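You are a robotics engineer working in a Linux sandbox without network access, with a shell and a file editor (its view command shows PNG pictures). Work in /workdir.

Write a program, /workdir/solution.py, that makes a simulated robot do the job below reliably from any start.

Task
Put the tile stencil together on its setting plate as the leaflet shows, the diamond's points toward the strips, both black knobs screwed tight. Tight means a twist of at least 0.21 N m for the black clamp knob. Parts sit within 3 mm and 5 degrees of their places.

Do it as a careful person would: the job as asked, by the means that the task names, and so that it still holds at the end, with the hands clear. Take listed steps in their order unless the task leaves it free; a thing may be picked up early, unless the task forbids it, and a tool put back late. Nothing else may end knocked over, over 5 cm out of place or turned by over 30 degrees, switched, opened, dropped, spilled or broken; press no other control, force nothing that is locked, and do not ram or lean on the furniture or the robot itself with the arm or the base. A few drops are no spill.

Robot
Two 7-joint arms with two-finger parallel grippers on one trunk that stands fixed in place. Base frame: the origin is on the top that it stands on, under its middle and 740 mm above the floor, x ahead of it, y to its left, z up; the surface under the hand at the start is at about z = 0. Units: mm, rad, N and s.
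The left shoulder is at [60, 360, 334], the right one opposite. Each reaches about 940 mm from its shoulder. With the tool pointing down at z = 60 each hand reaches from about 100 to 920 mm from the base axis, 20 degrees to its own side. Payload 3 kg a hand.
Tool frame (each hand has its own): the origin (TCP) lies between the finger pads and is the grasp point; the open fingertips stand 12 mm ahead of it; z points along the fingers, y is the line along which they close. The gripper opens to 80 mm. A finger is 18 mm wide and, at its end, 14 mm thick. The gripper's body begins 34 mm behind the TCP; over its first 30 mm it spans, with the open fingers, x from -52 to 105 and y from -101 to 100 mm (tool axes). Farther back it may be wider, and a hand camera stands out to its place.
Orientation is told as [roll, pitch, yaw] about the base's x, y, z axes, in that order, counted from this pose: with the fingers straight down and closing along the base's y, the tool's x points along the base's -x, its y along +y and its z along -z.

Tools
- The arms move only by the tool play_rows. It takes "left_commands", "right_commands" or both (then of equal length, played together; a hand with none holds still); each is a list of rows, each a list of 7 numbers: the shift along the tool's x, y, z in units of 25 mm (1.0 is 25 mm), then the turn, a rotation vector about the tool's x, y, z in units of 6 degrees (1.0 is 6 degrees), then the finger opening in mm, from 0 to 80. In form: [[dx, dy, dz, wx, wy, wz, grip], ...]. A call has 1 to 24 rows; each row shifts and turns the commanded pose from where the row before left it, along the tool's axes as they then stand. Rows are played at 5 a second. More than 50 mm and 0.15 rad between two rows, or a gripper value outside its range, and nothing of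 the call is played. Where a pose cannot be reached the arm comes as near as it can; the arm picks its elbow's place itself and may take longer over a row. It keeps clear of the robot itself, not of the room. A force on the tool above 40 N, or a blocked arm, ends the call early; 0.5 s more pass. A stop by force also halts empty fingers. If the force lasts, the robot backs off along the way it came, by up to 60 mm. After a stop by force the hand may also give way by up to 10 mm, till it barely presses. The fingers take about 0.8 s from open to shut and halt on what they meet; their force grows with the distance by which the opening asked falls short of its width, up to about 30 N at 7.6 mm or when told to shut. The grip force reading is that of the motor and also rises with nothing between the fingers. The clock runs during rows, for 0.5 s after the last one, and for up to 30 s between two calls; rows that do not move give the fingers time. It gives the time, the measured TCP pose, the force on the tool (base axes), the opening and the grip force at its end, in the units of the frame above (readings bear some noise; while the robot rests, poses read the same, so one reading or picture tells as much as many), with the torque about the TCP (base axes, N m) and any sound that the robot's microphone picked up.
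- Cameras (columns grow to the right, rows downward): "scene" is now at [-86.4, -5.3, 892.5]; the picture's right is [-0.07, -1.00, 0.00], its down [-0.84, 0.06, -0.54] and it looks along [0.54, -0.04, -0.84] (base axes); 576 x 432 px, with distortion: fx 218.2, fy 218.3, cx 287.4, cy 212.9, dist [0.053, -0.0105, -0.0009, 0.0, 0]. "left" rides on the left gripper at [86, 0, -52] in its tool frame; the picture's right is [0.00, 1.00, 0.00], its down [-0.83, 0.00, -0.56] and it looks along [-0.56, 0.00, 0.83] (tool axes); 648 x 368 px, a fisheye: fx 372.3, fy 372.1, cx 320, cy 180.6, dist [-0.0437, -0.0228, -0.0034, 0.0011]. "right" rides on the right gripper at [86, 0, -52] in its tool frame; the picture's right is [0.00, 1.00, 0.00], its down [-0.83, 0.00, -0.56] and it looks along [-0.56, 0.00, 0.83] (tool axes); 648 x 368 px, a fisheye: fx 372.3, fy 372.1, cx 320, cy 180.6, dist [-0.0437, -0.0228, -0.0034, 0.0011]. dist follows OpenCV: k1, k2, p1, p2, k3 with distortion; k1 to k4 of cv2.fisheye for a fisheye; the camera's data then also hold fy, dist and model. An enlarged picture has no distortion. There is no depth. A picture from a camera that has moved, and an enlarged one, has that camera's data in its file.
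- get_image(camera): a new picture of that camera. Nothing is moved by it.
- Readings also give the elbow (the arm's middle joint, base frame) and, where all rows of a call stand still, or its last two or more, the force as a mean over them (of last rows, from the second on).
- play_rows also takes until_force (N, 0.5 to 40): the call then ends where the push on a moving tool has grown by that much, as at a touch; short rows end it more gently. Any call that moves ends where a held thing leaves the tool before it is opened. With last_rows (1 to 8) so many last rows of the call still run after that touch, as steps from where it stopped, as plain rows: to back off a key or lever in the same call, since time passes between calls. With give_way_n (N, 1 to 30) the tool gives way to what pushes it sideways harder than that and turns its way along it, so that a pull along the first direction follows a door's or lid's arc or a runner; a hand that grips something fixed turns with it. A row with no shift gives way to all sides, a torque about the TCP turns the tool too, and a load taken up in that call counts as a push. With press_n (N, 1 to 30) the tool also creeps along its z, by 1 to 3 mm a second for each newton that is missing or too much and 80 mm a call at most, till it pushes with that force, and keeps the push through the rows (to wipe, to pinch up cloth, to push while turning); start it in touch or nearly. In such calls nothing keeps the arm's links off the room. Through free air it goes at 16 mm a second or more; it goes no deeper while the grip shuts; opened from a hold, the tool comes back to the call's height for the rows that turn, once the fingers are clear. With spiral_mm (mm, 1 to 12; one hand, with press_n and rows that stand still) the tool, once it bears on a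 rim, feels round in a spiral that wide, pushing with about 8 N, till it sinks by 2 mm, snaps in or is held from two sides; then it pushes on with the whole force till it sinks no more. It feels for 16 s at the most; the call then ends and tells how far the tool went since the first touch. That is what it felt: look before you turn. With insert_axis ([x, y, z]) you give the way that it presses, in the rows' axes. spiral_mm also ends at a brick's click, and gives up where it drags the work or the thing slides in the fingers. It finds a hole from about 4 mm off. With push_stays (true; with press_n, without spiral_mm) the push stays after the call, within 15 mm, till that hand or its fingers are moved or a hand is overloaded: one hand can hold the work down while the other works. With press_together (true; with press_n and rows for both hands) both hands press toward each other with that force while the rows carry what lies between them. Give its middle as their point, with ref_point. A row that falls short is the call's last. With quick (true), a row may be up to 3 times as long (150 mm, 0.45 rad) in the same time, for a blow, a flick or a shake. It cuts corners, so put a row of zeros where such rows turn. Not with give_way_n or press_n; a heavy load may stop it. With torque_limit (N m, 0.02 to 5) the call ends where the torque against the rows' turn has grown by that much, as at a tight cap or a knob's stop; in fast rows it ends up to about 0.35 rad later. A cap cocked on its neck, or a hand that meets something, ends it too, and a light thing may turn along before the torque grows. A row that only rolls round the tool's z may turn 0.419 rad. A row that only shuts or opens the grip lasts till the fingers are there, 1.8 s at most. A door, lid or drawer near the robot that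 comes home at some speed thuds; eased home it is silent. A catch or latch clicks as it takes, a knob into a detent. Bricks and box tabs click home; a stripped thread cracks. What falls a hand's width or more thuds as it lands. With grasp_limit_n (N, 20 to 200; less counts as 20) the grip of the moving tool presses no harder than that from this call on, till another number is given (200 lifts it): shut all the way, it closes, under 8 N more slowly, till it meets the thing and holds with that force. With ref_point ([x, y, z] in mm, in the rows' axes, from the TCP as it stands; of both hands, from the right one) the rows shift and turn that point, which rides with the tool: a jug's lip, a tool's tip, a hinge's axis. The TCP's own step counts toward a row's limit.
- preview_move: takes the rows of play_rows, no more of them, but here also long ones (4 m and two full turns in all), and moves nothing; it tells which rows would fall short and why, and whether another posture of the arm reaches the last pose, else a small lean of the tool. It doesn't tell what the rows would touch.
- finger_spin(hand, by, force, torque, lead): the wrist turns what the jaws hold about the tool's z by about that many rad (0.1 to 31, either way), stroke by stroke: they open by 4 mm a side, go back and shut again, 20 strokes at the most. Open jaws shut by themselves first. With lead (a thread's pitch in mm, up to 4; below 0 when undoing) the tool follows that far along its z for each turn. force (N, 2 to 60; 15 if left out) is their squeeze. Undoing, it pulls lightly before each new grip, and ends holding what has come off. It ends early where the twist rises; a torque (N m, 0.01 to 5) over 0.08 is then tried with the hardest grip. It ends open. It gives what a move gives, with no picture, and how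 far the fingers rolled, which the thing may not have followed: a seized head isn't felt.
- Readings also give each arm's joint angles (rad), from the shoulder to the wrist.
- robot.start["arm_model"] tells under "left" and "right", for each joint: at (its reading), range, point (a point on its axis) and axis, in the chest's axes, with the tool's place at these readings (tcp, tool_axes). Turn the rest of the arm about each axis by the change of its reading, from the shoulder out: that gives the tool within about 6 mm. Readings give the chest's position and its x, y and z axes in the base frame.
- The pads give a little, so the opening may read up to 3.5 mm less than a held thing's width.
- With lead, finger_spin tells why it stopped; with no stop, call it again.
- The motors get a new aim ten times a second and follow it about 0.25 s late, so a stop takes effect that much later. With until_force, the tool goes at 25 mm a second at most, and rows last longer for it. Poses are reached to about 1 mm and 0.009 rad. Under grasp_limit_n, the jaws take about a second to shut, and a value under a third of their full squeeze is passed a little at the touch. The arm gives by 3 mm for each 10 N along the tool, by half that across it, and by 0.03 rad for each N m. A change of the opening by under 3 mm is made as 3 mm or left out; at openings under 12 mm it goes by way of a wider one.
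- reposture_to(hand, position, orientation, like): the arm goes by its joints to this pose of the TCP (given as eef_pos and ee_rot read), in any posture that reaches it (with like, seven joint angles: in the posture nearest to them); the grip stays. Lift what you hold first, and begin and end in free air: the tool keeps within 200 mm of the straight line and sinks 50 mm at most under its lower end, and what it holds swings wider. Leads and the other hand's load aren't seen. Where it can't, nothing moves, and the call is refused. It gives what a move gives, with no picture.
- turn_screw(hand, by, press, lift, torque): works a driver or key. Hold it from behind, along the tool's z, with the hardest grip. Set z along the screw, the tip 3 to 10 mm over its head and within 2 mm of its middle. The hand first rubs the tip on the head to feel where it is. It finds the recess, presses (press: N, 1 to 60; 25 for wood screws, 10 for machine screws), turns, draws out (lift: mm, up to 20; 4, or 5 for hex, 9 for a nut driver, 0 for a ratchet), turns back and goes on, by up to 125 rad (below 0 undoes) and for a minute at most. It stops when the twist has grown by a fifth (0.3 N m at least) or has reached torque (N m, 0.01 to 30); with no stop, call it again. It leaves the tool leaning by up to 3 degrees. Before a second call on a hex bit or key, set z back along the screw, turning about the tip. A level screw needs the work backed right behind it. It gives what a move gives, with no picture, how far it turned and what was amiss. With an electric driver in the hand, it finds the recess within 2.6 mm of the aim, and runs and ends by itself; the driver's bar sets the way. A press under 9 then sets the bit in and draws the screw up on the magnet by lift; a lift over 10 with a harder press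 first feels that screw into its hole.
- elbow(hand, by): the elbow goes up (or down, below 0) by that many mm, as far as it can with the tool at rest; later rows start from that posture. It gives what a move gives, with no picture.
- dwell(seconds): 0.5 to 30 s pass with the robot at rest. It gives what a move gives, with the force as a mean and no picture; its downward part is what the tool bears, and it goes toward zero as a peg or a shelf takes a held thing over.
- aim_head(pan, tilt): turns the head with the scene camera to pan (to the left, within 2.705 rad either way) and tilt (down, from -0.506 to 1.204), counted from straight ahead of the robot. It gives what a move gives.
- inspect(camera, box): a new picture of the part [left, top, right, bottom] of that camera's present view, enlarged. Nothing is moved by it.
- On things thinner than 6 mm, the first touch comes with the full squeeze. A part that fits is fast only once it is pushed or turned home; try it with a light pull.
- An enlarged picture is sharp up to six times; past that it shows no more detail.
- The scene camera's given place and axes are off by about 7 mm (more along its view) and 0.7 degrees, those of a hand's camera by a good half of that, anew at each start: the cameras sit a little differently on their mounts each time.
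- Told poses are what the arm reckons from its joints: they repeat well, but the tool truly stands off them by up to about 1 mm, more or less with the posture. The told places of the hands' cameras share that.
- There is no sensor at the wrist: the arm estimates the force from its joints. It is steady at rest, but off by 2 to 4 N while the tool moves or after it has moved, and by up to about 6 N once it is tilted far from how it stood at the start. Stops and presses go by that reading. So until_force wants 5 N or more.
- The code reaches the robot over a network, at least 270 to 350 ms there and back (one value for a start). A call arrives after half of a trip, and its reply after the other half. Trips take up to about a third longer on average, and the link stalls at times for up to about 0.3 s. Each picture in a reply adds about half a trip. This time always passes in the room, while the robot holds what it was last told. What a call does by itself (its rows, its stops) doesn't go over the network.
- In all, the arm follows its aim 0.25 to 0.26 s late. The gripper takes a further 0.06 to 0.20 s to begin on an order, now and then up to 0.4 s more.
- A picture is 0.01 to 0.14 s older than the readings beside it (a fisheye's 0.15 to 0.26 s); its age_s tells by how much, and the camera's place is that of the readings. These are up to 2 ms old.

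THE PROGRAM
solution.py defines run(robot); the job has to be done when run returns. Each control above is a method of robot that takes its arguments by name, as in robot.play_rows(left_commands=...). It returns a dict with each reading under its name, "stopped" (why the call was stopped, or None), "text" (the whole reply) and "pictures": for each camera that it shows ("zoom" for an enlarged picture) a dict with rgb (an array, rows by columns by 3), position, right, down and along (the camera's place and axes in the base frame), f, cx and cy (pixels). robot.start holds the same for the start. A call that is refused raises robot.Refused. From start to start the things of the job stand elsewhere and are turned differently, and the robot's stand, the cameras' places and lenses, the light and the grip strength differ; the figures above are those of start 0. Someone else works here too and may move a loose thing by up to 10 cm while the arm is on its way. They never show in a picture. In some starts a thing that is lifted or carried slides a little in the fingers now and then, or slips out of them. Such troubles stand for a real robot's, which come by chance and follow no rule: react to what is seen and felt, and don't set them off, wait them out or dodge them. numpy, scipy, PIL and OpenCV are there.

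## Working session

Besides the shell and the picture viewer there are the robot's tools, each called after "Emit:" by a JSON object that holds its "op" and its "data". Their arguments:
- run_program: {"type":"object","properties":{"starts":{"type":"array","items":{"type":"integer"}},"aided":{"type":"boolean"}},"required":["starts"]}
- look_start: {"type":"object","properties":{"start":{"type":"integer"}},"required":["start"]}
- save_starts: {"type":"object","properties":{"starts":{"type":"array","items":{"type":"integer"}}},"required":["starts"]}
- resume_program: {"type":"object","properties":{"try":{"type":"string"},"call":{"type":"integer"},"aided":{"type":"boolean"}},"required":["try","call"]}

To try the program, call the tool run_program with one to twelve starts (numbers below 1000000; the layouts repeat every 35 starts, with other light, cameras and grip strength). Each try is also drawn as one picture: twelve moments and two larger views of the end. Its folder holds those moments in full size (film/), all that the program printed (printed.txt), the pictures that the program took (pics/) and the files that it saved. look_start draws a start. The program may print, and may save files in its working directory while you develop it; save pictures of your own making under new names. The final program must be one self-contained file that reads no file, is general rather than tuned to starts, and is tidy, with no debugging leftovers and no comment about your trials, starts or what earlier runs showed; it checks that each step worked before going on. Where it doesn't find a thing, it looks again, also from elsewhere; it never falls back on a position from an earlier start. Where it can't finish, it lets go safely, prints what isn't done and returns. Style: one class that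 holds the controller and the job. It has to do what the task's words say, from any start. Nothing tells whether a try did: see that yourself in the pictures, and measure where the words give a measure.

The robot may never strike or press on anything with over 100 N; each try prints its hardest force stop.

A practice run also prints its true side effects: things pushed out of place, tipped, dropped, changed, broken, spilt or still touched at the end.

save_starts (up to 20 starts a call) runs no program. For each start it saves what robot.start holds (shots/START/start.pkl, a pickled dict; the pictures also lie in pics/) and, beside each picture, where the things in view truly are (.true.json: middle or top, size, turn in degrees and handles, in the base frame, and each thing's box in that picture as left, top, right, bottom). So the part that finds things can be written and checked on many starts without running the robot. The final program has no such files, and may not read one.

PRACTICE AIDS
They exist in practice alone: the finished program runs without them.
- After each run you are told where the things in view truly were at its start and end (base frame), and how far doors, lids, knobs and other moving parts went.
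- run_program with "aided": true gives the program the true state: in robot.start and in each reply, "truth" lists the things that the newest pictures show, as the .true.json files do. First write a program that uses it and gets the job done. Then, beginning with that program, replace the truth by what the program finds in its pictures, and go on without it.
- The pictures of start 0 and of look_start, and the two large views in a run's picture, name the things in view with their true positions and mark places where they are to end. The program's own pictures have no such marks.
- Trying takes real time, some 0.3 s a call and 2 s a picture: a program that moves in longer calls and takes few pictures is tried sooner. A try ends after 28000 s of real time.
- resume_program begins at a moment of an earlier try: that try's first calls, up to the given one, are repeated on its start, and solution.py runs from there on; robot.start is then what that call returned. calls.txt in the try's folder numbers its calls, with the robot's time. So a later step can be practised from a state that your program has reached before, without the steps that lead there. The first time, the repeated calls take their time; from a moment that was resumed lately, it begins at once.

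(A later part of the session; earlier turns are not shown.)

```bash
cd /workdir; cat src/70_plan.py; cat src/80_job.py | head -330
```

```text
    # ------------------------------------------------------------ planning

    def tool_cost(self, hand, tool, opening, things):
        """What it costs to bring the hand to a pose along its own axis; infinite where it cannot be done."""
        arm, room = self.arms[hand], self.trunk_gap(tool)
        joints = posture(arm, tool) if room > 0 else None
        if joints is None or solve(arm, backed(tool, 70), joints) is None:
            return np.inf
        ground, gap = self.gaps(tool, opening, things, RUN_UP)
        if min(ground, gap) < 0.8:
            return np.inf
        margin = np.minimum(joints - arm.limits[:, 0], arm.limits[:, 1] - joints)
        strain = np.maximum(0, 1 - margin / (0.3, 0.3, 0.3, 0.2, 0.3, 0.2, 0.6)).sum() + 2 * max(0, 1 - joints[3])
        return 2 / ground + 4 / gap + 2 * strain + 2 * max(0, 1 - room / 25) + abs(joints[2])

    def cramp(self, hand, place):
        """What it costs to screw at a place so near the arm's base that the arm is folded up."""
        return 6 * ramp(norm(place[:2, 3] - self.arms[hand].points[0, :2]), 400, 320)

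    def release_height(self, hand, part, tool, things):
        """The cost of bringing a held part down as far as the fingers can go, and its height over the seat then."""
        def is_free(height):
            return min(self.gaps(raised(tool, height), part.width + 2, things)) > 1.5

        low, high = 0.0, part.release
        if tilt_of(tool) < STEEP or not is_free(high):
            return np.inf, 0.0
        if is_free(low):
            high = low
        while high - low > 0.5:
            low, high = (low, (low + high) / 2) if is_free((low + high) / 2) else ((low + high) / 2, high)
        return self.tool_cost(hand, raised(tool, high + 3), part.width + 2, things), high

    def best_seating(self, hand, thing, grasp, seat, memory):
        """The best way to bring a part, held so, to its seat: the cost, its pose there and the height of release."""
        things, best = self.resting(thing), (np.inf, None, 0)
        for local in seat if can_seat(thing.kind, grasp) else ():
            place = self.base_for(thing.kind).pose @ local
            key = hand, *np.rint((place @ grasp) * 20).flat
            if key not in memory:
                memory[key] = self.release_height(hand, PARTS[thing.kind], place @ grasp, things)
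            cost, lift = memory[key]
            if thing.kind == 'frame':
                cost += 3 * abs(place[0, 0])
            if thing.kind == 'knob':
                cost += self.cramp(hand, place)
            if thing.kind in ('ring', 'knob'):
                cost += 0.2 * np.arccos(np.clip(-(place @ grasp)[0, 0], -1, 1))
            if cost < best[0]:
                best = cost, local, lift
        return best

    def free_spots(self, thing):
        """The places on the board, in easy reach, with the most room for a part."""
        board = self.thing('board')
        taken = [apply(t.pose, t.model.edge) for t in self.resting(thing) if t.kind != 'leaflet']
        places = [board.pose @ flat(x, y, BOARD_TOP) for x in range(-90, 121, 30) for y in range(-360, 361, 30)]
        places = [place for place in places
                  if min(norm(place[:2, 3] - arm.points[0, :2]) for arm in self.arms.values()) > 290
                  and np.abs(apply(inv(self.thing('plate').pose), place[:3, 3])).max() > 105]
        spots = np.array(places)[:, :2, 3]
        room = cKDTree(np.concatenate(taken)[:, :2]).query(spots)[0] - thing.model.radius
        cost = 0.03 * norm(spots - thing.pose[:2, 3], axis=1) + 0.05 * np.abs(spots[:, 0] - board.pose[0, 3])
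        return [places[i] for i in np.argsort(cost - np.minimum(room, 50))[:3]]

    def best_rest(self, hand, thing, grasp, memory):
        """The best way to put a part, held so, down within easy reach: the cost and the tool's pose."""
        things, opening, best = self.resting(thing), width_in(thing.kind, grasp) + 14, (np.inf, None)
        if id(thing) not in memory:
            memory[id(thing)] = self.free_spots(thing)
        level_pads = turn(Z * np.arctan2(grasp[0, 1], grasp[1, 1]))
        if 'strip' in thing.kind:
            up = unit(-grasp[:3, 2] * (0, 1, 1))
            level_pads = np.array([X, np.cross(up, X), up])
        rests = [(cost, turn(Y * side * np.radians(tilt)) @ level_pads)
                 for tilt, cost in PARTS[thing.kind].rests.items() for side in ((1, -1) if tilt else (1,))]
        rests.append((20, thing.pose[:3, :3]))
        for (cost, stance), spot, yaw in itertools.product(rests, memory[id(thing)], np.arange(8) * np.pi / 4):
            if cost >= best[0]:
                break
            place = spot @ pose(rotation=turn(Z * yaw) @ stance)
            place = raised(place, BOARD_TOP - apply(place, thing.model.corners)[:, 2].min())
            tool = place @ grasp
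            if tilt_of(tool) < STEEP:
                continue
            key = hand, 'rest', *np.rint(tool * 20).flat
            if key not in memory:
                drop = np.clip(2 - self.gaps(tool, opening, [])[0], 0, 4)
                memory[key] = drop + self.tool_cost(hand, raised(tool, drop), opening, things)
            cost += memory[key] + 3 * abs(place[0, 0] if 'strip' in thing.kind else place[0, 2] * (place[2, 2] < 0.7))
            if cost < best[0] and self.load_gap(thing.model, place, things) > 5:
                best = cost, tool
        return best

    def plans(self, things, seat):
        """Ways to fetch one of these parts toward a seat, the best first."""
        yield from self.ranked(things, seat, proper_grasps)
        yield from self.ranked(things, seat, makeshift_grasps)

    def ranked(self, things, seat, grasps):
        """Works out the cost of each grasp stage by stage, only as far as it may still be the best."""
        queue, memory = [], {}
        for thing in things:
            for grasp, cost in grasps(thing):
                tool = thing.pose @ grasp
                for hand, arm in self.arms.items() if tilt_of(tool) > STEEP else ():
                    distance, angle = apart(arm.at, tool)
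                    effort = 3.0 if arm.parked else min(1.0, distance / 150 + angle) + 0.1 * angle
                    plan = Record(thing=thing, hand=hand, grasp=grasp, tool=tool, stage='take')
                    queue.append((cost + effort + np.pi - tilt_of(tool), len(queue), plan))
        heapq.heapify(queue)
        while queue:
            cost, order, plan = heapq.heappop(queue)
            if plan.stage == 'take':
                opening = width_in(plan.thing.kind, plan.grasp) + STRADDLE
                extra = self.tool_cost(plan.hand, plan.tool, opening, self.resting())
                extra += 3 * sum(hand == plan.hand and alike(tool, plan.tool, 8, 0.2) for hand, tool in self.tried)
                plan.stage = 'seat' if grasps is proper_grasps else 'ready'
            elif plan.stage == 'seat':
                extra = self.best_seating(plan.hand, plan.thing, plan.grasp, seat, memory)[0]
                plan.stage, extra = ('ready', extra) if extra < np.inf else ('rest', 12)
            elif plan.stage == 'rest':
                extra = self.best_rest(plan.hand, plan.thing, plan.grasp, memory)[0]
                plan.stage = 'ready'
            else:
                extra = np.inf
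                yield plan
            if extra < np.inf:
                heapq.heappush(queue, (cost + extra, order, plan))

    # ------------------------------------------------------------ taking and putting down

    def examine(self, kind, seat):
        """Picks the loose part that is easiest to take, and measures it and its neighbours from close by."""
        things = [t for t in self.loose(kind) if self.on_plate(t)] or self.loose(kind)
        for _ in range(3):
            plan = next(self.plans(things, seat), Record(thing=things[-1], hand=None, tool=None))
            thing, things = plan.thing, [plan.thing]
            view, expected = self.view_of(thing, plan.hand, plan.tool), centre_of(thing)
            self.locate(thing, view)
            if norm(centre_of(thing) - expected) < 25:
                break
        for other in self.resting(thing):
            near = norm(centre_of(other) - centre_of(thing)) < 90 + other.model.radius
            if near and other.kind in PARTS and 'strip' not in other.kind and not other.seat:
                self.observe(other, view)
        return thing

    def approach(self, thing, seat):
        """Brings a hand before a part and returns the plan for taking it."""
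        for plan in itertools.islice(self.plans([thing], seat), 20):
            self.tried.append((plan.hand, plan.tool))
            self.arms[plan.hand].grip = width_in(thing.kind, plan.grasp) + STRADDLE
            if self.travel(plan.hand, backed(plan.tool, RUN_UP), [plan.tool]):
                return plan
        raise Setback(f'found no way to take the {thing.kind}')

    def shut_on(self, hand, thing, grasp):
        if not EMPTY < self.set_grip(hand, 0.0) < width_in(thing.kind, grasp) + 3.5:
            raise Setback(f'the fingers missed the {thing.kind}')
        self.arms[hand].load, self.arms[hand].hold = thing, inv(grasp)

    def is_holding(self, hand):
        return bool(self.arms[hand].load) and self.state[hand + '_opening'] > EMPTY

    def take(self, plan):
        hand, arm, thing = plan.hand, self.arms[plan.hand], plan.thing
        deeper = 3.0 * by_edges(thing.kind, plan.grasp)
        self.move(hand, [backed(plan.tool, 30)], stride=15, rest=1)
        if self.feel(hand, backed(plan.tool, -deeper)) > 2.5 + deeper:
            raise Setback(f'the fingers met something on the way to the {thing.kind}')
        self.shut_on(hand, thing, plan.grasp)
        gauged = 'strip' not in thing.kind or can_seat(thing.kind, plan.grasp)
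        if gauged and 'strip' in thing.kind:
            self.gauge_strip(hand)
        things = self.resting()
        height = next((h for h in (14, 24, 34) if self.load_gap(thing.model, raised(thing.pose, h), things) > 4), 44)
        lifted = raised(arm.at, height)
        self.move(hand, stops_along(arm.at, [lifted], 5)[1:] + [backed(lifted, 35)], stride=12, rest=2)
        if gauged:
            self.measure_hold(hand, self.look(hand))

    def fit_strip(self, view):
        """Fits a held strip, which the hand's own camera sees edge-on: only its end tells where it is."""
        arm = self.arms[view.hand]
        place = view.tool @ arm.first_hold
        others = triangles_in(t for t in self.resting() if t.kind != 'board')
        return measure(arm.load.model, place, view, others, 1.5, covariance(place, (0.6, 0.5, 0.1, 0.008, 0.001, 0.008)))

    def gauge_strip(self, hand):
        """Measures how a strip sits in the fingers while it still stands, so that its height is known."""
        arm, view = self.arms[hand], self.look(hand)
        centre = arm.load.model.centre
        change = offset(arm.hold, inv(view.tool) @ arm.load.pose, centre) * (1, 0, 1, 0, 1, 0)
        arm.first_hold = nudged(arm.hold, change, apply(arm.hold, centre))
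        arm.hold = arm.first_hold = inv(view.tool) @ self.fit_strip(view).pose

    def measure_hold(self, hand, view):
        """Measures how the part sits in the fingers."""
        arm, thing = self.arms[hand], self.arms[hand].load
        if not self.is_holding(hand):
            raise Setback(f'the {thing.kind} slipped out of the fingers')
        place = view.tool @ arm.hold
        if 'strip' in thing.kind:
            found = self.fit_strip(view)
        else:
            others = triangles_in(t for t in self.resting() if t.kind != 'board')
            sigma = covariance(view.tool, (4, 1.5, 4, 0.03, 0.2, 0.05))
            found = measure(thing.model, place, view, others, 3, sigma)
            for x, z, angle in itertools.product((0, -6, 6), (0, 6), (0, -0.1, 0.1, -0.25, 0.25, -0.5, 0.5)):
                if found.score < 0.55:
                    slid = view.tool @ pose((x, 0, z), turn(Y * angle)) @ arm.hold
                    other = measure(thing.model, slid, view, others, 4, sigma)
                    found = other if other.score > found.score + 0.05 else found
        if found.score < 0.3:
            raise Setback(f'the {thing.kind} is not seen in the fingers')
        spin = yaw_of(inv(place) @ found.pose) if thing.kind in ('ring', 'knob') else 0.0
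        thing.pose = found.pose @ flat(0, 0, 0, -spin)
        arm.hold = inv(view.tool) @ thing.pose

    def withdraw(self, hand, opening):
        """Opens the fingers no wider than needed and draws the hand back."""
        tool = self.arms[hand].at
        self.set_grip(hand, min(80.0, opening))
        self.move(hand, stops_along(tool, [backed(tool, 24)], 8)[1:] + [backed(tool, 55)], stride=16)

    def let_go(self, hand):
        arm, thing = self.arms[hand], self.arms[hand].load
        thing.pose = canonical(thing.kind, arm.at @ arm.hold)
        arm.load = None
        self.withdraw(hand, self.state[hand + '_opening'] + 13)

    def put_down(self, hand):
        """Puts the held part down where it can be taken afresh, or else right below the hand."""
        arm, thing = self.arms[hand], self.arms[hand].load
        tool = self.best_rest(hand, thing, inv(arm.hold), {})[1]
        if tool is None or not self.travel(hand, raised(tool, 25), [tool]):
            tool = raised(arm.at, -self.over_ground(apply(arm.at @ arm.hold, thing.model.corners)).min())
        self.feel(hand, raised(tool, -5), 6.0)
        self.let_go(hand)

    def hand_over(self, giver):
        """Passes a strip that is held by its edges to the other hand, which takes it by its faces."""
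        taker, side = ('right', -1) if giver == 'left' else ('left', 1)
        thing, held = self.arms[giver].load, inv(self.arms[giver].hold)
        grasp = tool_at((-55 * np.sign(held[0, 3]), 0, HEIGHT), np.pi * (held[0, 3] < 0))
        slant = pose(rotation=turn(-X * side * np.pi / 4)) @ flat(0, 0, 0, np.pi * (held[1, 2] * side < 0))
        places = [flat(x, 0, 230, yaw) @ slant for x in (380, 440) for yaw in np.radians(range(-80, 81, 10))]
        costs = [self.tool_cost(taker, p @ grasp, 40, []) + self.tool_cost(giver, p @ held, 40, []) for p in places]
        for choice in np.argsort(costs)[:6]:
            tool = places[choice] @ grasp
            if self.travel(giver, places[choice] @ held):
                self.arms[taker].grip = 40.0
                if self.travel(taker, backed(tool, RUN_UP), [tool]):
                    break
        else:
            raise Setback(f'found no way to hand the {thing.kind} over')
        self.feel(taker, tool)
        self.shut_on(taker, thing, grasp)
        self.arms[giver].load = None
        self.withdraw(giver, HEIGHT + 25)
        return taker

    # ------------------------------------------------------------ seating

    def measure_base(self, base, view):
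        """Measures the plate, or the frame on it; tells whether it is where it was thought to be."""
        others = triangles_in(t for t in self.things if t is not base and t.kind != 'board')
        found = measure(base.model, base.pose, view, others, 3, (3, 3, 0.5, 0.003, 0.003, 0.03))
        there = found.met > 0.42 and found.count > 50
        if there:
            self.shift_assembly(base, found.pose)
        return there

    def line_up(self, hand, local):
        """Brings the held part just over its seat by sight; tells whether hold and seat stayed as planned."""
        arm = self.arms[hand]
        thing, planned = arm.load, arm.hold
        base, entry = self.base_for(thing.kind), PARTS[thing.kind].entry
        for glance in range(6):
            view = self.look(hand)
            self.measure_hold(hand, view)
            if not self.measure_base(base, view):
                self.move(hand, [raised(arm.at, 110)], stride=20, rest=2)
                self.refind_plate(self.look(hand))
                return False
            if not alike(planned, arm.hold, 3, 0.06):
                return False
            misses = corner_misses(thing.model, thing.pose, base.pose @ local)
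            if np.abs(misses[:, :2]).max() < 0.4 + 0.08 * glance and misses[:, 2].max() < entry + 5:
                break
            tool = base.pose @ local @ inv(arm.hold)
            detour = [raised(arm.at, 3)] if misses[:, 2].min() < entry + 5 else []
            self.move(hand, detour + [raised(tool, entry + 6), raised(tool, entry + 2.5)], stride=8, rest=2)
        return True

    def skirt(self, hand, goal):
        """Carries a small part round the frame to the side of its seat, so that it cannot fall into a wrong cell."""
        arm, frame = self.arms[hand], self.thing('frame').pose
        start, end = (complex(*(inv(frame) @ tool @ arm.hold)[:2, 3]) for tool in (arm.at, goal))
        corner = max((1 + 1j, 1 - 1j, -1 + 1j, -1 - 1j), key=lambda corner: (corner / start).real)
        sweep = np.angle((end if abs(end) > 20 else corner) / start)
        for bearing in np.linspace(sweep, 0, 1 + round(abs(sweep) / 0.8))[::-1]:
            spot = 140 * np.exp(1j * bearing) * start / abs(start) - end
            self.travel(hand, pose(frame[:3, :2] @ (spot.real, spot.imag)) @ goal)

    def feel_round(self, hand, goal):
        """Lets the held part feel for its hole; returns how far over the goal the tool is then."""
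        arm = self.arms[hand]
        self.play(hand, [], rest=5, press_n=9, spiral_mm=3, insert_axis=(-arm.at[2, :3]).tolist())
        arm.at = self.told_pose(hand)
        return arm.at[2, 3] - goal[2, 3]

    def insert(self, hand, seat):
        """Lowers the held part into a seat; tells whether that can be done as it is held."""
        arm = self.arms[hand]
        thing, part, base = arm.load, PARTS[arm.load.kind], self.base_for(arm.load.kind)
        for attempt in range(4):
            _, local, release = self.best_seating(hand, thing, inv(arm.hold), seat, {})
            if local is None:
                return False
            tool = base.pose @ local @ inv(arm.hold)
            if thing.model.radius < 30 and not self.on_plate(thing):
                self.skirt(hand, raised(tool, part.entry + 20))
            if not self.travel(hand, raised(tool, part.entry + 20), [raised(tool, release)]):
                return False
            if not self.line_up(hand, local):
                continue
            tool = base.pose @ local @ inv(arm.hold)
            short = self.feel(hand, raised(tool, release))
            if short > part.slack and attempt and self.is_holding(hand):
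                short = self.feel_round(hand, raised(tool, release))
            if not self.is_holding(hand):
                raise Setback(f'the {thing.kind} slipped out of the fingers')
            if short < part.slack:
                return True
            self.move(hand, [raised(arm.at, tool[2, 3] + part.entry + 8 - arm.at[2, 3])], stride=5)
        raise Setback(f'the {thing.kind} would not go in')

    def screw(self, hand, knob):
        """Turns the knob between the fingers until it is tight."""
        arm = self.arms[hand]
        arm.load = None
        for _ in range(5):
            self.state = self.robot.finger_spin(hand=hand, by=31, force=20, torque=TWIST, lead=1.0)
            arm.at, arm.grip = self.told_pose(hand), self.state[hand + '_opening']
            if self.state['stopped']:
                break
        knob.tight = 'rose to the torque' in str(self.state['stopped'])
        self.withdraw(hand, PARTS['knob'].width + 13)

    def reach_over(self, hand, thing, tools, opening, height):
        """Brings the hand over the first of the poses that it can come down to, and returns that pose."""
        self.arms[hand].grip = opening
        for tool in tools:
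            if self.tool_cost(hand, raised(tool, height), opening, self.resting(thing)) < np.inf:
                if self.travel(hand, raised(tool, height + 25), [tool]):
                    return tool
        raise Setback(f'found no way to the {thing.kind} in its seat')

    def tighten(self, hand, knob, home):
        """Takes a knob that sits on its stud, and screws it down."""
        height = np.clip(knob.pose[2, 3] - home[2, 3], 0, PARTS['knob'].slack)
        tools = [tool_at(home[:3, 3] + Z * (KNOB_TOP + height), yaw) for yaw in np.radians(ROUND)]
        tools.sort(key=lambda tool: apart(tool, self.arms[hand].at)[1])
        self.feel(hand, self.reach_over(hand, knob, tools, PARTS['knob'].width + STRADDLE, 0))
        self.screw(hand, knob)

    def press_home(self, hand, thing, home):
        """Presses a part down with the fingertips, and turns the diamond true; tells whether they got down."""
        part, top = PARTS[thing.kind], thing.model.corners[:, 2].max()
        twist = yaw_of(inv(home) @ thing.pose) if thing.kind == 'diamond' else 0.0
        across, opening = (90, 60.0) if 'strip' in thing.kind else (0, part.width - 22.0)
        slope = inv(home)[:2, :3] @ thing.pose[:3, 2]
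        yaws = sorted(np.radians(part.yaws) + np.radians(across), key=lambda yaw: -abs(slope @ turn(Z * yaw)[:2, 1]))
        tools = [home @ tool_at(Z * (top + FINGERTIP), yaw + twist) for yaw in yaws]
        tool = self.reach_over(hand, thing, tools, opening, 4)
        short = self.feel(hand, raised(tool, -3), 12.0) - 3
        if abs(twist) > 0.03:
            self.play(hand, [self.arms[hand].at @ flat(0, 0, 0, twist)], press_n=8)
        self.arms[hand].at = self.told_pose(hand)
        self.move(hand, [raised(self.arms[hand].at, 30)], stride=10)
        return short < 1.8

    def home_of(self, thing, seat):
        """Of a seat's equivalent poses, the one that is nearest to the part's."""
        return min((self.base_for(thing.kind).pose @ local for local in seat), key=lambda p: apart(p, thing.pose)[1])

    def measure_in_seat(self, thing, seat, view):
        """Measures a part that should be in a seat: whether it is there, its height over it and its turn."""
        self.measure_base(self.base_for(thing.kind), view)
        home = self.home_of(thing, seat)
        others = triangles_in(t for t in self.resting(thing) if t.kind != 'board')
        sigma = covariance(home, (0.8, 0.6, 4, 0.005 if 'strip' in thing.kind else 0.05, 0.05, 0.1))
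        starts = [home, home @ flat(0, 0, 0, yaw_of(inv(home) @ thing.pose))]
        for height, pitch in itertools.product((4, 8, 13), (0, 1, -1) if thing.model.radius > 50 else (0,)):
            starts.append(home @ pose(Z * height, turn(Y * pitch * height / 80)))
        fits = [measure(thing.model, start, view, others, 3, sigma) for start in starts]
        best = max(fits, key=lambda found: found.score * (1.15 if found is fits[0] else 1))
        there = best.score > 0.35
        return Record(there=there, pose=best.pose, home=home, share=best.share,
                      height=corner_misses(thing.model, best.pose, home)[:, 2].max(),
                      twist=abs(yaw_of(inv(home) @ best.pose)) * (thing.kind == 'diamond'))

    def confirm(self, thing, seat, hand=None, tool=None):
        """Checks that a part is down in a seat, and presses or screws it home where it is not."""
        thing.seat, pressed = None, False
        for attempt in range(4):
            view = self.view_of(thing, hand, tool)
            seen = self.measure_in_seat(thing, seat, view)
            if not seen.there:
                break
            thing.pose = seen.pose
            down = seen.height < (3.5 if pressed else 2.0)
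            if down and seen.twist < 0.05 and (thing.tight or thing.kind != 'knob'):
                thing.pose, thing.seat = seen.pose if thing.kind == 'frame' else seen.home, seat
                break
            if attempt == 3 or thing.kind == 'frame':
                break
            if thing.kind == 'knob':
                self.tighten(min(self.hands_for(seen.home[:3, 3]), key=lambda h: self.cramp(h, seen.home)), thing, seen.home)
            else:
                pressed = self.press_home(view.hand, thing, seen.home)
        return thing.seat is not None

    def review(self):
        """Looks over all that sits in the frame, and sees to any part that has come up again."""
        view = self.gaze(centre_of(self.thing('frame')))
        parts = [t for t in self.things if t.seat and t.kind != 'frame']
        for thing, seen in [(t, self.measure_in_seat(t, t.seat, view)) for t in parts if view]:
            if not seen.there or seen.height > 2.5 or seen.twist > 0.06:
                self.confirm(thing, thing.seat)

    # ------------------------------------------------------------ the job

    def install(self, kind, seat):
        """One try at filling a seat. A part that cannot be seated as it is held is put down to be taken afresh."""
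        fallen, self.fallen = self.fallen, None
        if fallen and not self.attempt(lambda: self.locate(fallen, self.view_of(fallen))):
            self.survey()
        if not self.loose(kind):
            self.search(kind)
        thing = self.examine(kind, seat)
        for other in self.open_seats(kind):
            if alike(self.home_of(thing, other), thing.pose, 10, 0.8) and self.confirm(thing, other):
                return
        plan = self.approach(thing, seat)
        hand = plan.hand
        self.take(plan)
        if by_edges(kind, plan.grasp) and abs(plan.grasp[2, 1]) > 0.97 and abs(plan.grasp[0, 3]) > 25:
            return self.put_down(self.hand_over(hand))
        if not self.insert(hand, seat):
            return self.put_down(hand)
        tool = self.arms[hand].at
        if kind == 'knob':
            thing.pose = self.home_of(thing, seat)
            self.screw(hand, thing)
        else:
            self.let_go(hand)
```

```bash
cd /workdir; sed -n 330,400p src/80_job.py; echo ------; sed -n 38,130p src/60_ctrl.py
```

```text
            self.let_go(hand)
        if not self.confirm(thing, seat, hand, tool):
            raise Setback(f'the {kind} did not go home')

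    def free_hand(self, hand):
        """Puts down what a hand still holds, and draws it back from the work."""
        arm = self.arms[hand]
        if self.is_holding(hand):
            self.play(hand, [raised(arm.at, 25)], stride=6)
            return self.put_down(hand)
        if arm.load:
            self.fallen, arm.load = arm.load, None
            place = arm.at @ arm.hold
            self.fallen.pose = raised(place, -self.over_ground(apply(place, self.fallen.model.corners)).min())
        if not arm.parked and arm.at[2, 3] < 110:
            opening = self.state[hand + '_opening']
            self.withdraw(hand, opening + 13 * (opening > arm.grip + 1))

    def attempt(self, action, *arguments):
        """Carries out an action; tells whether it went without a setback. After one, the hands are freed."""
        try:
            action(*arguments)
            return True
        except (Setback, self.robot.Refused) as setback:
            print(f'Setback: {setback}')
        for hand in HANDS * 2 if action != self.free_hand else ():
            self.attempt(self.free_hand, hand)
        return False

    def next_step(self):
        return next(((kind, seat) for kind in PARTS for seat in self.open_seats(kind)), None)

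    def assemble(self):
        """Works through the leaflet until all is done or one kind of part has had its tries."""
        tries = {kind: 7 + 3 * len(part.seats) for kind, part in PARTS.items()}
        setbacks, reviewed = 0, False
        while self.next_step():
            kind, seat = self.next_step()
            if kind == 'handle' and not reviewed:
                reviewed = True
                self.attempt(self.review)
                continue
            if not tries[kind]:
                return
            tries[kind] -= 1
            setbacks = 0 if self.attempt(self.install, kind, seat) else setbacks + 1
            if setbacks and setbacks % 2 == 0:
                self.attempt(self.survey)

    def run(self):
        if any(self.attempt(self.find_bench) for _ in range(4)):
            self.assemble()
        for hand in HANDS:
            self.attempt(self.park, hand)
        for kind in PARTS:
            if self.open_seats(kind):
                print(f'Not done: {len(self.open_seats(kind))} x {kind}')


def run(robot):
    StencilJob(robot).run()
------

    def open_seats(self, kind):
        return [seat for seat in PARTS[kind].seats if not any(t.seat is seat for t in self.things)]

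    def forget(self, thing):
        self.things = [t for t in self.things if t is not thing]

    def resting(self, *apart_from):
        """The things that are in no hand."""
        excluded = [*apart_from, *(arm.load for arm in self.arms.values())]
        return [t for t in self.things if not any(t is other for other in excluded)]

    def over_ground(self, points):
        """The heights of points over the board, or over the table beside it."""
        board = self.thing('board')
        if board is None:
            return points[..., 2]
        inside = (np.abs(apply(inv(board.pose), points)[..., :2]) < board.model.corners.max(0)[:2]).all(-1)
        return points[..., 2] - BOARD_TOP * inside

    def gaps(self, tool, opening, things, run_up=0.0):
        """How far the hand stays from the ground and from things, when it comes along its own axis."""
        boxes = hand_boxes(opening)
        boxes[:, 2, 0] -= run_up
        corners = apply(tool, box_corners(boxes))
        low, high = corners.min(0) - 16, corners.max(0) + 16
        clouds = [np.full((1, 3), 1e4)]
        for thing in things:
            centre = centre_of(thing)
            if norm(centre - np.clip(centre, low, high)) < thing.model.radius:
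                cloud = thing.model.edge if thing.kind == 'board' else thing.model.cloud
                cloud = cloud[cloud @ thing.pose[2, :3] > low[2] - thing.pose[2, 3]]
                clouds.append(apply(inv(tool) @ thing.pose, cloud))
        return min(16.0, self.over_ground(corners).min()), min(16.0, box_distance(np.concatenate(clouds), boxes))

    def load_gap(self, model, place, things):
        """How far a part at this pose stays from things other than the board."""
        centre = apply(place, model.centre)
        clouds = [apply(t.pose, t.model.cloud) for t in things
                  if t.kind != 'board' and norm(centre_of(t) - centre) < t.model.radius + model.radius + 50]
        if not clouds:
            return 50.0
        points = apply(place, thinned(model.cloud, 200))
        return min(50.0, cKDTree(np.concatenate(clouds), balanced_tree=False).query(points, distance_upper_bound=50)[0].min())

    def trunk_gap(self, tool):
        """How much room the hand has toward the arms' bases and the head's pole."""
        heights = np.arange(0, 400, 10.0)
        posts = [(*arm.points[0, :2], 105) for arm in self.arms.values()] + [(0, 0, 50)]
        return min(box_distance(apply(inv(tool), np.outer(heights, Z) + (x, y, 0)), np.array(HAND_BODY)) - radius
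                   for x, y, radius in posts)

    # ------------------------------------------------------------ moving

    def told_pose(self, hand):
        rotation = Rotation.from_euler('xyz', self.state[hand + '_ee_rot']).as_matrix()
        return pose(self.state[hand + '_eef_pos'], rotation @ TOOL_DOWN)

    def joints(self, hand):
        return np.array(self.state[hand + '_joint angles'])

    def play(self, hand, path, stride=40.0, rest=0, **options):
        """Moves the tool through the poses of a path; tells whether it got to the end."""
        arm = self.arms[hand]
        stops = stops_along(arm.at, path, stride)
        stops += stops[-1:] * rest
        for first in range(0, len(stops) - 1, 24):
            batch = stops[first:first + 25]
            self.state = self.robot.play_rows(**{hand + '_commands': rows_through(batch, arm.grip)}, **options)
            distance, angle = apart(self.told_pose(hand), batch[-1])
            if self.state['stopped'] or distance > 6 or angle > 0.06:
                arm.at = self.told_pose(hand)
                return False
            arm.at = batch[-1]
        return True

    def move(self, hand, path, **options):
        if not self.play(hand, path, **options):
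            raise Setback(f"the {hand} arm did not get through: {self.state['stopped']}")

    def feel(self, hand, goal, force=8.0):
        """Moves slowly and stops at a touch; returns how far short of the goal the tool is then."""
        self.play(hand, [goal], stride=4.0, until_force=force)
        return apart(self.told_pose(hand), goal)[0]

    def set_grip(self, hand, opening):
        self.arms[hand].grip = opening
        self.play(hand, [], rest=3)
        return self.state[hand + '_opening']

    def in_reach(self, hand, path):
        stops = [self.arms[hand].at, *thinned(np.array(path[:-3] or path[:1]), 20), *path[-3:]]
        reply = self.robot.preview_move(**{hand + '_commands': rows_through(stops, self.arms[hand].grip)})
```

```bash
cd /workdir; cat src/40_find.py; cat hooks.py provoke.py
```

```text
# ---------------------------------------------------------------- finding things

def ramp(values, zero, one):
    return np.clip((values - zero) / (one - zero), 0, 1)


def colours_of(view):
    """How much each pixel looks like each material, from 0 to 1."""
    if view.colours is None:
        chroma = -np.diff(np.log(view.rgb + 4), axis=2)
        light = view.rgb.mean(2)
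        spots = project(view, np.mgrid[100:520:6, -500:600:6, 6:7].reshape(3, -1).T)
        column, row = spots[in_picture(view, spots)].astype(int).T
        tint = chroma[row, column]
        wood = (np.abs(tint - 0.3) < 0.13).all(1) & (np.abs(tint[:, 0] - tint[:, 1]) < 0.1)
        cast, usual = 0, np.median(light)
        if wood.sum() > max(20, 0.1 * len(wood)):
            cast, usual = np.median(tint[wood], 0) - 0.3, np.median(light[row, column][wood])
        red, yellow = (chroma - cast).transpose(2, 0, 1)
        grey = ramp(yellow - red, 0.2, 0.11) * ramp(red, 0.22, 0.14)
        view.colours = {
            'brass': ramp(yellow, 0.41, 0.55) * ramp(red - 0.3 * yellow, 0.33, 0.26),
            'copper': ramp(yellow, 0.25, 0.36) * ramp(red - 0.3 * yellow, 0.25, 0.33),
            'board': ramp(np.hypot(red - 0.29, yellow - 0.29), 0.22, 0.13),
            'black': np.maximum(grey * ramp(light, 1.6 * usual, 1.2 * usual),
                                ramp(light, 0.55 * usual, 0.35 * usual) * ramp(yellow, 0.5, 0.35)),
            'white': ramp(yellow - red, 0.2, 0.11) * ramp(red, 0.26, 0.19) * ramp(light, usual, 1.4 * usual)}
    return view.colours


def stances(kind):
    """The ways in which a thing may lie, as rotations."""
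    def ways(tilt, spins, span, step):
        return [turn(Z * np.radians(yaw)) @ turn(X * np.radians(tilt)) @ turn(Z * np.radians(spin))
                for yaw in np.arange(-span / 2, span / 2, step) for spin in spins]

    if kind == 'ring':
        return [np.eye(3)] + ways(22, [0], 360, 45) + ways(90, [0], 180, 15)
    if kind == 'diamond':
        return ways(0, [0], 90, 10) + ways(25, range(0, 90, 15), 360, 45) + ways(90, [0], 180, 10)
    if kind == 'knob':
        return [np.eye(3), turn(X * np.pi)] + [r for tilt in (25, 58, 90, 150) for r in ways(tilt, [0], 360, 30)]
    if kind in ('board', 'leaflet'):
        return ways(0, [0], 40, 2)
    if kind == 'plate':
        return ways(0, [0], 90, 3)
    return ways(0, [0], 180, 3) + ([] if kind == 'frame' else ways(90, [0], 360, 3))


def silhouette(triangles, eye, level, corner, pixel, shape):
    """The shadow that triangles throw from the eye onto a level grid."""
    facing = np.cross(triangles[:, 1] - triangles[:, 0], triangles[:, 2] - triangles[:, 0])
    rays = triangles[((eye - triangles[:, 0]) * facing).sum(1) > 0] - eye
    spots = eye[:2] + rays[..., :2] * (level - eye[2]) / np.minimum(rays[..., 2:], -1)
    image = np.zeros(shape, np.uint8)
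    for triangle in np.clip((spots - corner) / pixel * 16, -1e6, 1e6).astype(np.int32):
        cv2.fillConvexPoly(image, triangle, 1, shift=4)
    return image


def colour_match(view, model, place, others):
    """How well the visible surface of a model has its colours, and how much of it is visible."""
    points = apply(place, model.skin)
    facing = (unit(view.eye - points) * (model.skin_normal @ place[:3, :3].T)).sum(1)
    chosen = thinned(np.flatnonzero(facing > 0), 400)
    whole = facing[chosen].sum()
    chosen = chosen[in_picture(view, project(view, points[chosen]))]
    own = apply(place, model.triangles)
    chosen = chosen[~hidden(view.eye, points[chosen], np.concatenate([own, *others, *view.blockers]))]
    total = 0.0
    for colour in set(model.skin_colour[chosen]):
        part = chosen[model.skin_colour[chosen] == colour]
        total += sample(colours_of(view)[colour], project(view, points[part])[None])[0] @ facing[part]
    return total / (facing[chosen].sum() + 1e-6), facing[chosen].sum() / whole


def measure(model, place, view, others, reach, sigma):
    """A coarse and a fine fit, scored by edges and colour."""
    result = fit(model, place, [view], others, reach, sigma)
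    result = fit(model, result.pose, [view], others, reach / 2, sigma, place)
    result.colour, result.share = colour_match(view, model, result.pose, others)
    result.score = result.met * min(1.0, 1.25 * result.colour) * min(1.0, 4 * result.share)
    return result


def new_thing(kind, place):
    return Record(kind=kind, model=MODELS[kind], pose=place, seat=None, tight=False)


def centre_of(thing):
    return apply(thing.pose, thing.model.centre)


def triangles_in(things):
    return [apply(thing.pose, thing.model.triangles) for thing in things]


def propose(kind, view, known, middle, span, floors):
    """Rough poses of a kind of thing that cover patches of its colour, the best first."""
    model = MODELS[kind]
    paint = np.max([image for name, image in colours_of(view).items() if np.mean(model.skin_colour == name) > 0.15], 0)
    pixel, level = np.clip(model.radius / 45, 0.8, 4.0), floors[0] + model.centre[2]
    half = int((1.2 * model.radius + 20) / pixel)
    reach = np.broadcast_to(span, 2) + half * pixel
    corner = middle[:2] - reach
    grid = np.meshgrid(*(np.arange(low, low + 2 * size, pixel) for low, size in zip(corner, reach)))
    pixels = project(view, np.dstack([*grid, np.full_like(grid[0], level)]))
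    field = (1.5 * sample(paint, pixels) - 0.5) * in_picture(view, pixels)
    cover = triangles_in(t for t in known if t.kind not in ('board', 'plate')) + view.blockers
    if cover:
        taken = silhouette(np.concatenate(cover), view.eye, level, corner, pixel, field.shape)
        field *= 1 - cv2.dilate(taken, np.ones((3, 3)))
    patches = cv2.morphologyEx((field > 0.25).astype(np.uint8), cv2.MORPH_CLOSE, np.ones((7, 7)))
    field = np.pad(field.astype(np.float32), half)
    proposals = []
    for left, top, width, height, area in cv2.connectedComponentsWithStats(patches)[2][1:]:
        if np.hypot(width, height) * pixel < 0.8 * model.radius or area < 60:
            continue
        spot = corner + pixel * np.array([left + width / 2, top + height / 2])
        window = field[top:top + height + 2 * half, left:left + width + 2 * half]
        for rotation, floor in itertools.product(stances(kind), floors):
            centre = rotation @ model.centre
            z = floor + centre[2] - (model.corners @ rotation[2]).min()
            ratio = (view.eye[2] - z) / (view.eye[2] - level)
            place = pose(view.eye + ratio * (np.r_[spot, level] - view.eye) - centre, rotation)
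            inside = silhouette(apply(place, model.triangles), view.eye, level, spot - half * pixel, pixel,
                                (2 * half + 1,) * 2)
            band = cv2.dilate(inside, np.ones((7, 7))) - inside
            template = inside / np.float32(inside.sum() + 1) - 0.6 * band / np.float32(band.sum() + 1)
            _, best, _, at = cv2.minMaxLoc(cv2.matchTemplate(window, template.astype(np.float32), cv2.TM_CCORR))
            place[:2, 3] += ratio * (corner + pixel * (np.array([left, top]) + at) - spot)
            if best > 0.2 and (np.abs(apply(place, model.centre) - middle)[:2] < span).all():
                proposals.append((best, place))
    proposals = sorted(proposals, key=lambda p: -p[0])[:50]
    return [place for _, place in sorted(proposals, key=lambda p: -p[0] - colour_match(view, model, p[1], [])[0])]


def leeway(kind, place):
    """How far a thing may stand off a rough pose. An upright strip is taken to be plumb."""
    if kind in ('board', 'leaflet', 'plate'):
        return 20, 20, 8, 0.01, 0.01, 0.5
    if 'strip' in kind and tilt_of(place) < 0.3:
        return covariance(place, (20, 20, 5, 0.003, 0.02, 0.5))
    return 20, 20, 8, 0.3, 0.3, 0.5


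def matches(kind, view, known, middle, span, floors=(6.0,), guesses=()):
    """The matches of a kind of thing within span of a place that no known thing accounts for, the best first."""
    model, others = MODELS[kind], triangles_in(t for t in known if t.kind != 'board')
    results = [Record(pose=None, score=0.0, share=0.0)]
    for rank, place in enumerate([*guesses, *propose(kind, view, known, np.array(middle, float), span, floors)[:10]]):
        result = measure(model, place, view, others, np.clip(model.radius / 18, 3, 8), leeway(kind, place))
        tilt = tilt_of(result.pose)
        result.score *= 1 + 0.08 * (tilt < 0.07) + 0.1 * (tilt < 0.7) + 0.05 * (rank < len(guesses))
        centre = apply(result.pose, model.centre)
        if all(t.kind != kind or norm(centre_of(t) - centre) > 15 for t in known):
            results.append(result)
    return sorted(results, key=lambda result: -result.score)


def find(*arguments, **options):
    return matches(*arguments, **options)[0]


def measure_twice(model, places, views, others):
    """The pose that fits two views best, starting from rough ones that are tipped in several ways."""
    best = Record(pose=None, score=0.0)
    tips = [np.zeros(3), *(side * tip for side in (1, -1) for tip in (0.25 * Y, 0.35 * X, 0.8 * X, 1.3 * X))]
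    for place, tip in itertools.product(places, tips):
        place = nudged(place, np.r_[0, 0, 0, turn(Z * yaw_of(place)) @ tip], apply(place, model.centre))
        for reach in (10, 4):
            place = fit(model, place, views, others, reach, (15, 15, 15, 0.3, 0.3, 0.3)).pose
        score = np.mean([measure(model, place, view, others, 2, (1, 1, 1, 0.01, 0.01, 0.01)).score for view in views])
        if score > best.score:
            best = Record(pose=place, score=score)
    return best
# dev only: logs what the job does to log.txt and keeps its pictures with the world state
import core as K, numpy as np, pickle, time, functools, traceback, copy, os
from core import *
np.set_printoptions(suppress=True,linewidth=200,precision=2)
LOG=None;DEPTH=[0];JOB=[None];N=[0]
def log(*a):
    global LOG
    if LOG is None: LOG=open('log.txt','a')
    c=JOB[0].state['clock'] if JOB[0] is not None and hasattr(JOB[0],'state') else 0
    print(f'{c:6.1f}','  '*DEPTH[0]+' '.join(str(x) for x in a),file=LOG,flush=True)
def D(T): return f'({T[0,3]:.1f},{T[1,3]:.1f},{T[2,3]:.1f} y{np.degrees(yaw_of(T)):.1f} t{np.degrees(tilt_of(T)):.1f})'
def short(x):
    if isinstance(x,np.ndarray) and x.shape==(4,4): return D(x)
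    if isinstance(x,Record):
        if hasattr(x,'model'): return x.kind+D(x.pose)
        if hasattr(x,'grasp'): return f'plan[{x.hand} {short(x.thing)} tool{D(x.tool)} grasp{D(x.grasp)}]'
        if hasattr(x,'score'): return f'score {x.score:.2f} '+(D(x.pose) if x.pose is not None else '')
        if hasattr(x,'there'): return f'there {x.there} h{x.height:.1f} tw{np.degrees(x.twist):.1f}'
        if hasattr(x,'rgb'): return f'view{getattr(x,"n","")}'
        return 'R'
    if isinstance(x,(list,tuple)): return '['+(','.join(short(y) for y in x) if len(x)<3 else f'{len(x)}..'+short(x[-1]))+']'
    if isinstance(x,float): return f'{x:.2f}'
    return str(x)
def wrap(name,after=None,enter=False):
    f=getattr(K.StencilJob,name,None)
    if f is None: return
    @functools.wraps(f)
    def g(self,*a,**k):
        JOB[0]=self;ALL.clear();t=time.process_time();args=' '.join(short(x) for x in a)
        if enter: log(name,args);DEPTH[0]+=1
        try: r=f(self,*a,**k)
        except Exception as e:
            if enter: DEPTH[0]-=1
            log(name,'RAISED',repr(e));raise
        if enter: DEPTH[0]-=1
        t=time.process_time()-t
        x=after(self,r,*a) if after else ''
        if not enter or r is not None or x: log('=' if enter else '',name,'' if enter else args,'->',short(r),x or '',f'[{t:.1f}s]' if t>1 else '')
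        return r
    setattr(K.StencilJob,name,g)
class Spy:
    def __init__(s,r): s._r=r;s.start=r.start;s.Refused=r.Refused;s.calls=0;s.pic=None;s.truth=None
    def __getattr__(s,n):
        f=getattr(s._r,n)
        def g(**k):
            s.calls+=1
            try: r=f(**k)
            except s.Refused as e: log('#',s.calls,n,'REFUSED',e);raise
            if r.get('pictures'): s.pic=r['pictures'];s.truth=r.get('truth')
            if n=='preview_move' and 'every row' not in r['text']: log('#',s.calls,'preview',r['text'][:170])
            elif r.get('stopped') or n=='finger_spin': log('#',s.calls,n,str(r.get('stopped'))[:110],'|',r['text'].split('clock')[0][:500].replace('\n',' ') if n=='finger_spin' else '',[(k,v) for k,v in r.items() if not k.startswith(('left_','right_','chest','head')) and k not in('text','pictures','clock','stopped','truth')] if n=='finger_spin' else '')
            elif r.get('sound') or 'sound' in r['text']: log('#',s.calls,n,[l for l in r['text'].split('\n') if 'sound' in l])
            return r
        return g
def snapshot(j): return dict(things=[(t.kind,t.pose.copy(),t.seat is not None) for t in j.things],arms={h:dict(mount=a.mount,hold=a.hold,first_hold=a.first_hold,load=next((i for i,t in enumerate(j.things) if t is a.load),None),grip=a.grip,parked=a.parked,at=a.at) for h,a in j.arms.items()},scene_fix=j.scene_fix)
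def after_look(j,v,hand):
    N[0]+=1;v.n=N[0]
    pickle.dump(dict(snapshot(j),hand=hand,pic=j.robot.pic[hand],opening=j.state[hand+'_opening'],truth=j.robot.truth,call=j.robot.calls),open(f'look{N[0]:03d}.pkl','wb'))
    return f'call {j.robot.calls} tool{D(v.tool)} q{j.joints(hand)} F{j.state[hand+"_ft_force"]}'
def install():
    for n in ('find_bench','examine','approach','take','put_down','insert','screw','install','hand_over','press_home','search','survey','tighten','confirm','review','line_up'): wrap(n,enter=True)
    wrap('calibrate',lambda j,r,h:f'mount {j.arms[h].mount[:3,3]} {turn_of(j.arms[h].mount)*1000} plate {D(j.thing("plate").pose)}',True)
    wrap('take_stock',lambda j,r,v:'; '.join(short(t) for t in j.things))
    wrap('look',after_look)
    wrap('travel');wrap('observe',lambda j,r,t,*a:short(t));wrap('sightings',lambda j,r,t,*a:short(r[0])+f' sh{r[0].share:.2f}');wrap('locate',lambda j,r,t,*a:short(t)+TW[0]+truth_of(j,t),True);wrap('feel',lambda j,r,h,*a:f'at{D(j.arms[h].at)} F{j.state[h+"_ft_force"]}');wrap('set_grip');wrap('reposture');wrap('feel_round',lambda j,r,h,*a:j.state['text'].split('clock')[0][:300]);wrap('gauge_strip',lambda j,r,h:f'hold{D(j.arms[h].hold)} {LAST[0]}');wrap('measure_in_seat',lambda j,r,*a:'scores '+' '.join(f'{x.score:.2f}' for x in ALL)+f' sh{r.share:.2f}')
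    wrap('measure_hold',lambda j,r,h,v:f'hold{D(j.arms[h].hold)} world{D(j.arms[h].load.pose)} {LAST[0]}')
    wrap('measure_base',lambda j,r,b,*a:short(b)+' '+LAST[0])
    m=K.measure
    def measure(*a,**k):
        r=m(*a,**k);ALL.append(r);b=max(ALL,key=lambda r:r.score);LAST[0]=f'n{len(ALL)} met {b.met:.2f} col {b.colour:.2f} sh {b.share:.2f}';return r
    K.measure=measure
    m2=K.measure_twice
    def measure_twice(*a):
        r=m2(*a);log('measure_twice',short(r));return r
    K.measure_twice=measure_twice
NAME={'setting plate':'plate','stencil frame':'frame','brass ring':'ring','copper diamond':'diamond','stencil handle':'handle','black clamp knob':'knob'}
TW=['']
def truth_of(j,t):
    tr=[x for x in j.robot.truth or [] if NAME.get(x['name'],x['name'])==t.kind]
    if not tr: return ''
    x=min(tr,key=lambda x:norm(x['centre']-centre_of(t)));return f" TRUE err {norm(x['centre']-centre_of(t)):.1f} y{x['yaw']:.0f} t{x['tilt']}"
LAST=[''];ALL=[]
def run(robot):
    install();t=time.process_time()
    try:
        import provoke;provoke.install(robot);K.run(Spy(robot))
    except Exception: log(traceback.format_exc());print(traceback.format_exc()[-400:])
    log('cpu',time.process_time()-t)
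# dev only: emulated slips. CONF: kind -> list of carries (by index) that slip, or a probability
import os,re,numpy as np,core as K,json
CONF=json.load(open('/workdir/prov.json'))
def install(robot):
    import hooks
    start=int(re.search(r'start(\d+)',os.getcwd()).group(1));rng=np.random.default_rng(start+CONF.get('seed',0))
    S=K.StencilJob;play,take,next_step=S.play,S.take,S.next_step;st=dict(left=None,n={})
    def take2(self,plan):
        k=plan.thing.kind;i=st['n'][k]=st['n'].get(k,-1)+1;c=CONF.get(k,0)
        hit=(i in c) if isinstance(c,list) else rng.random()<c
        st['left']=int(rng.integers(*CONF.get('rows',(2,40)))) if hit else None
        return take(self,plan)
    def play2(self,hand,path,stride=40.0,rest=0,**o):
        arm=self.arms[hand]
        if st['left'] is not None and arm.load and path and not o:
            stops=K.stops_along(arm.at,path,stride)[1:]
            if len(stops)>=st['left']:
                n=st['left'];st['left']=None
                if not play(self,hand,stops[:n],stride): return False
                hooks.log('## PROVOKED slip',arm.load.kind,hooks.D(arm.at@arm.hold))
                w=self.state[hand+'_opening']
                self.state=self.robot.play_rows(**{hand+'_commands':[[0]*6+[min(80,w+8)]]*4})
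                self.state=dict(self.robot.play_rows(**{hand+'_commands':[[0]*7]*4}),stopped='the held thing left the tool')
                arm.at=self.told_pose(hand);return False
            st['left']-=len(stops)
        return play(self,hand,path,stride,rest,**o)
    def next2(self):
        s=next_step(self)
        return None if s and s[0]==CONF.get('stop') else s
    S.take,S.play,S.next_step=take2,play2,next2
```

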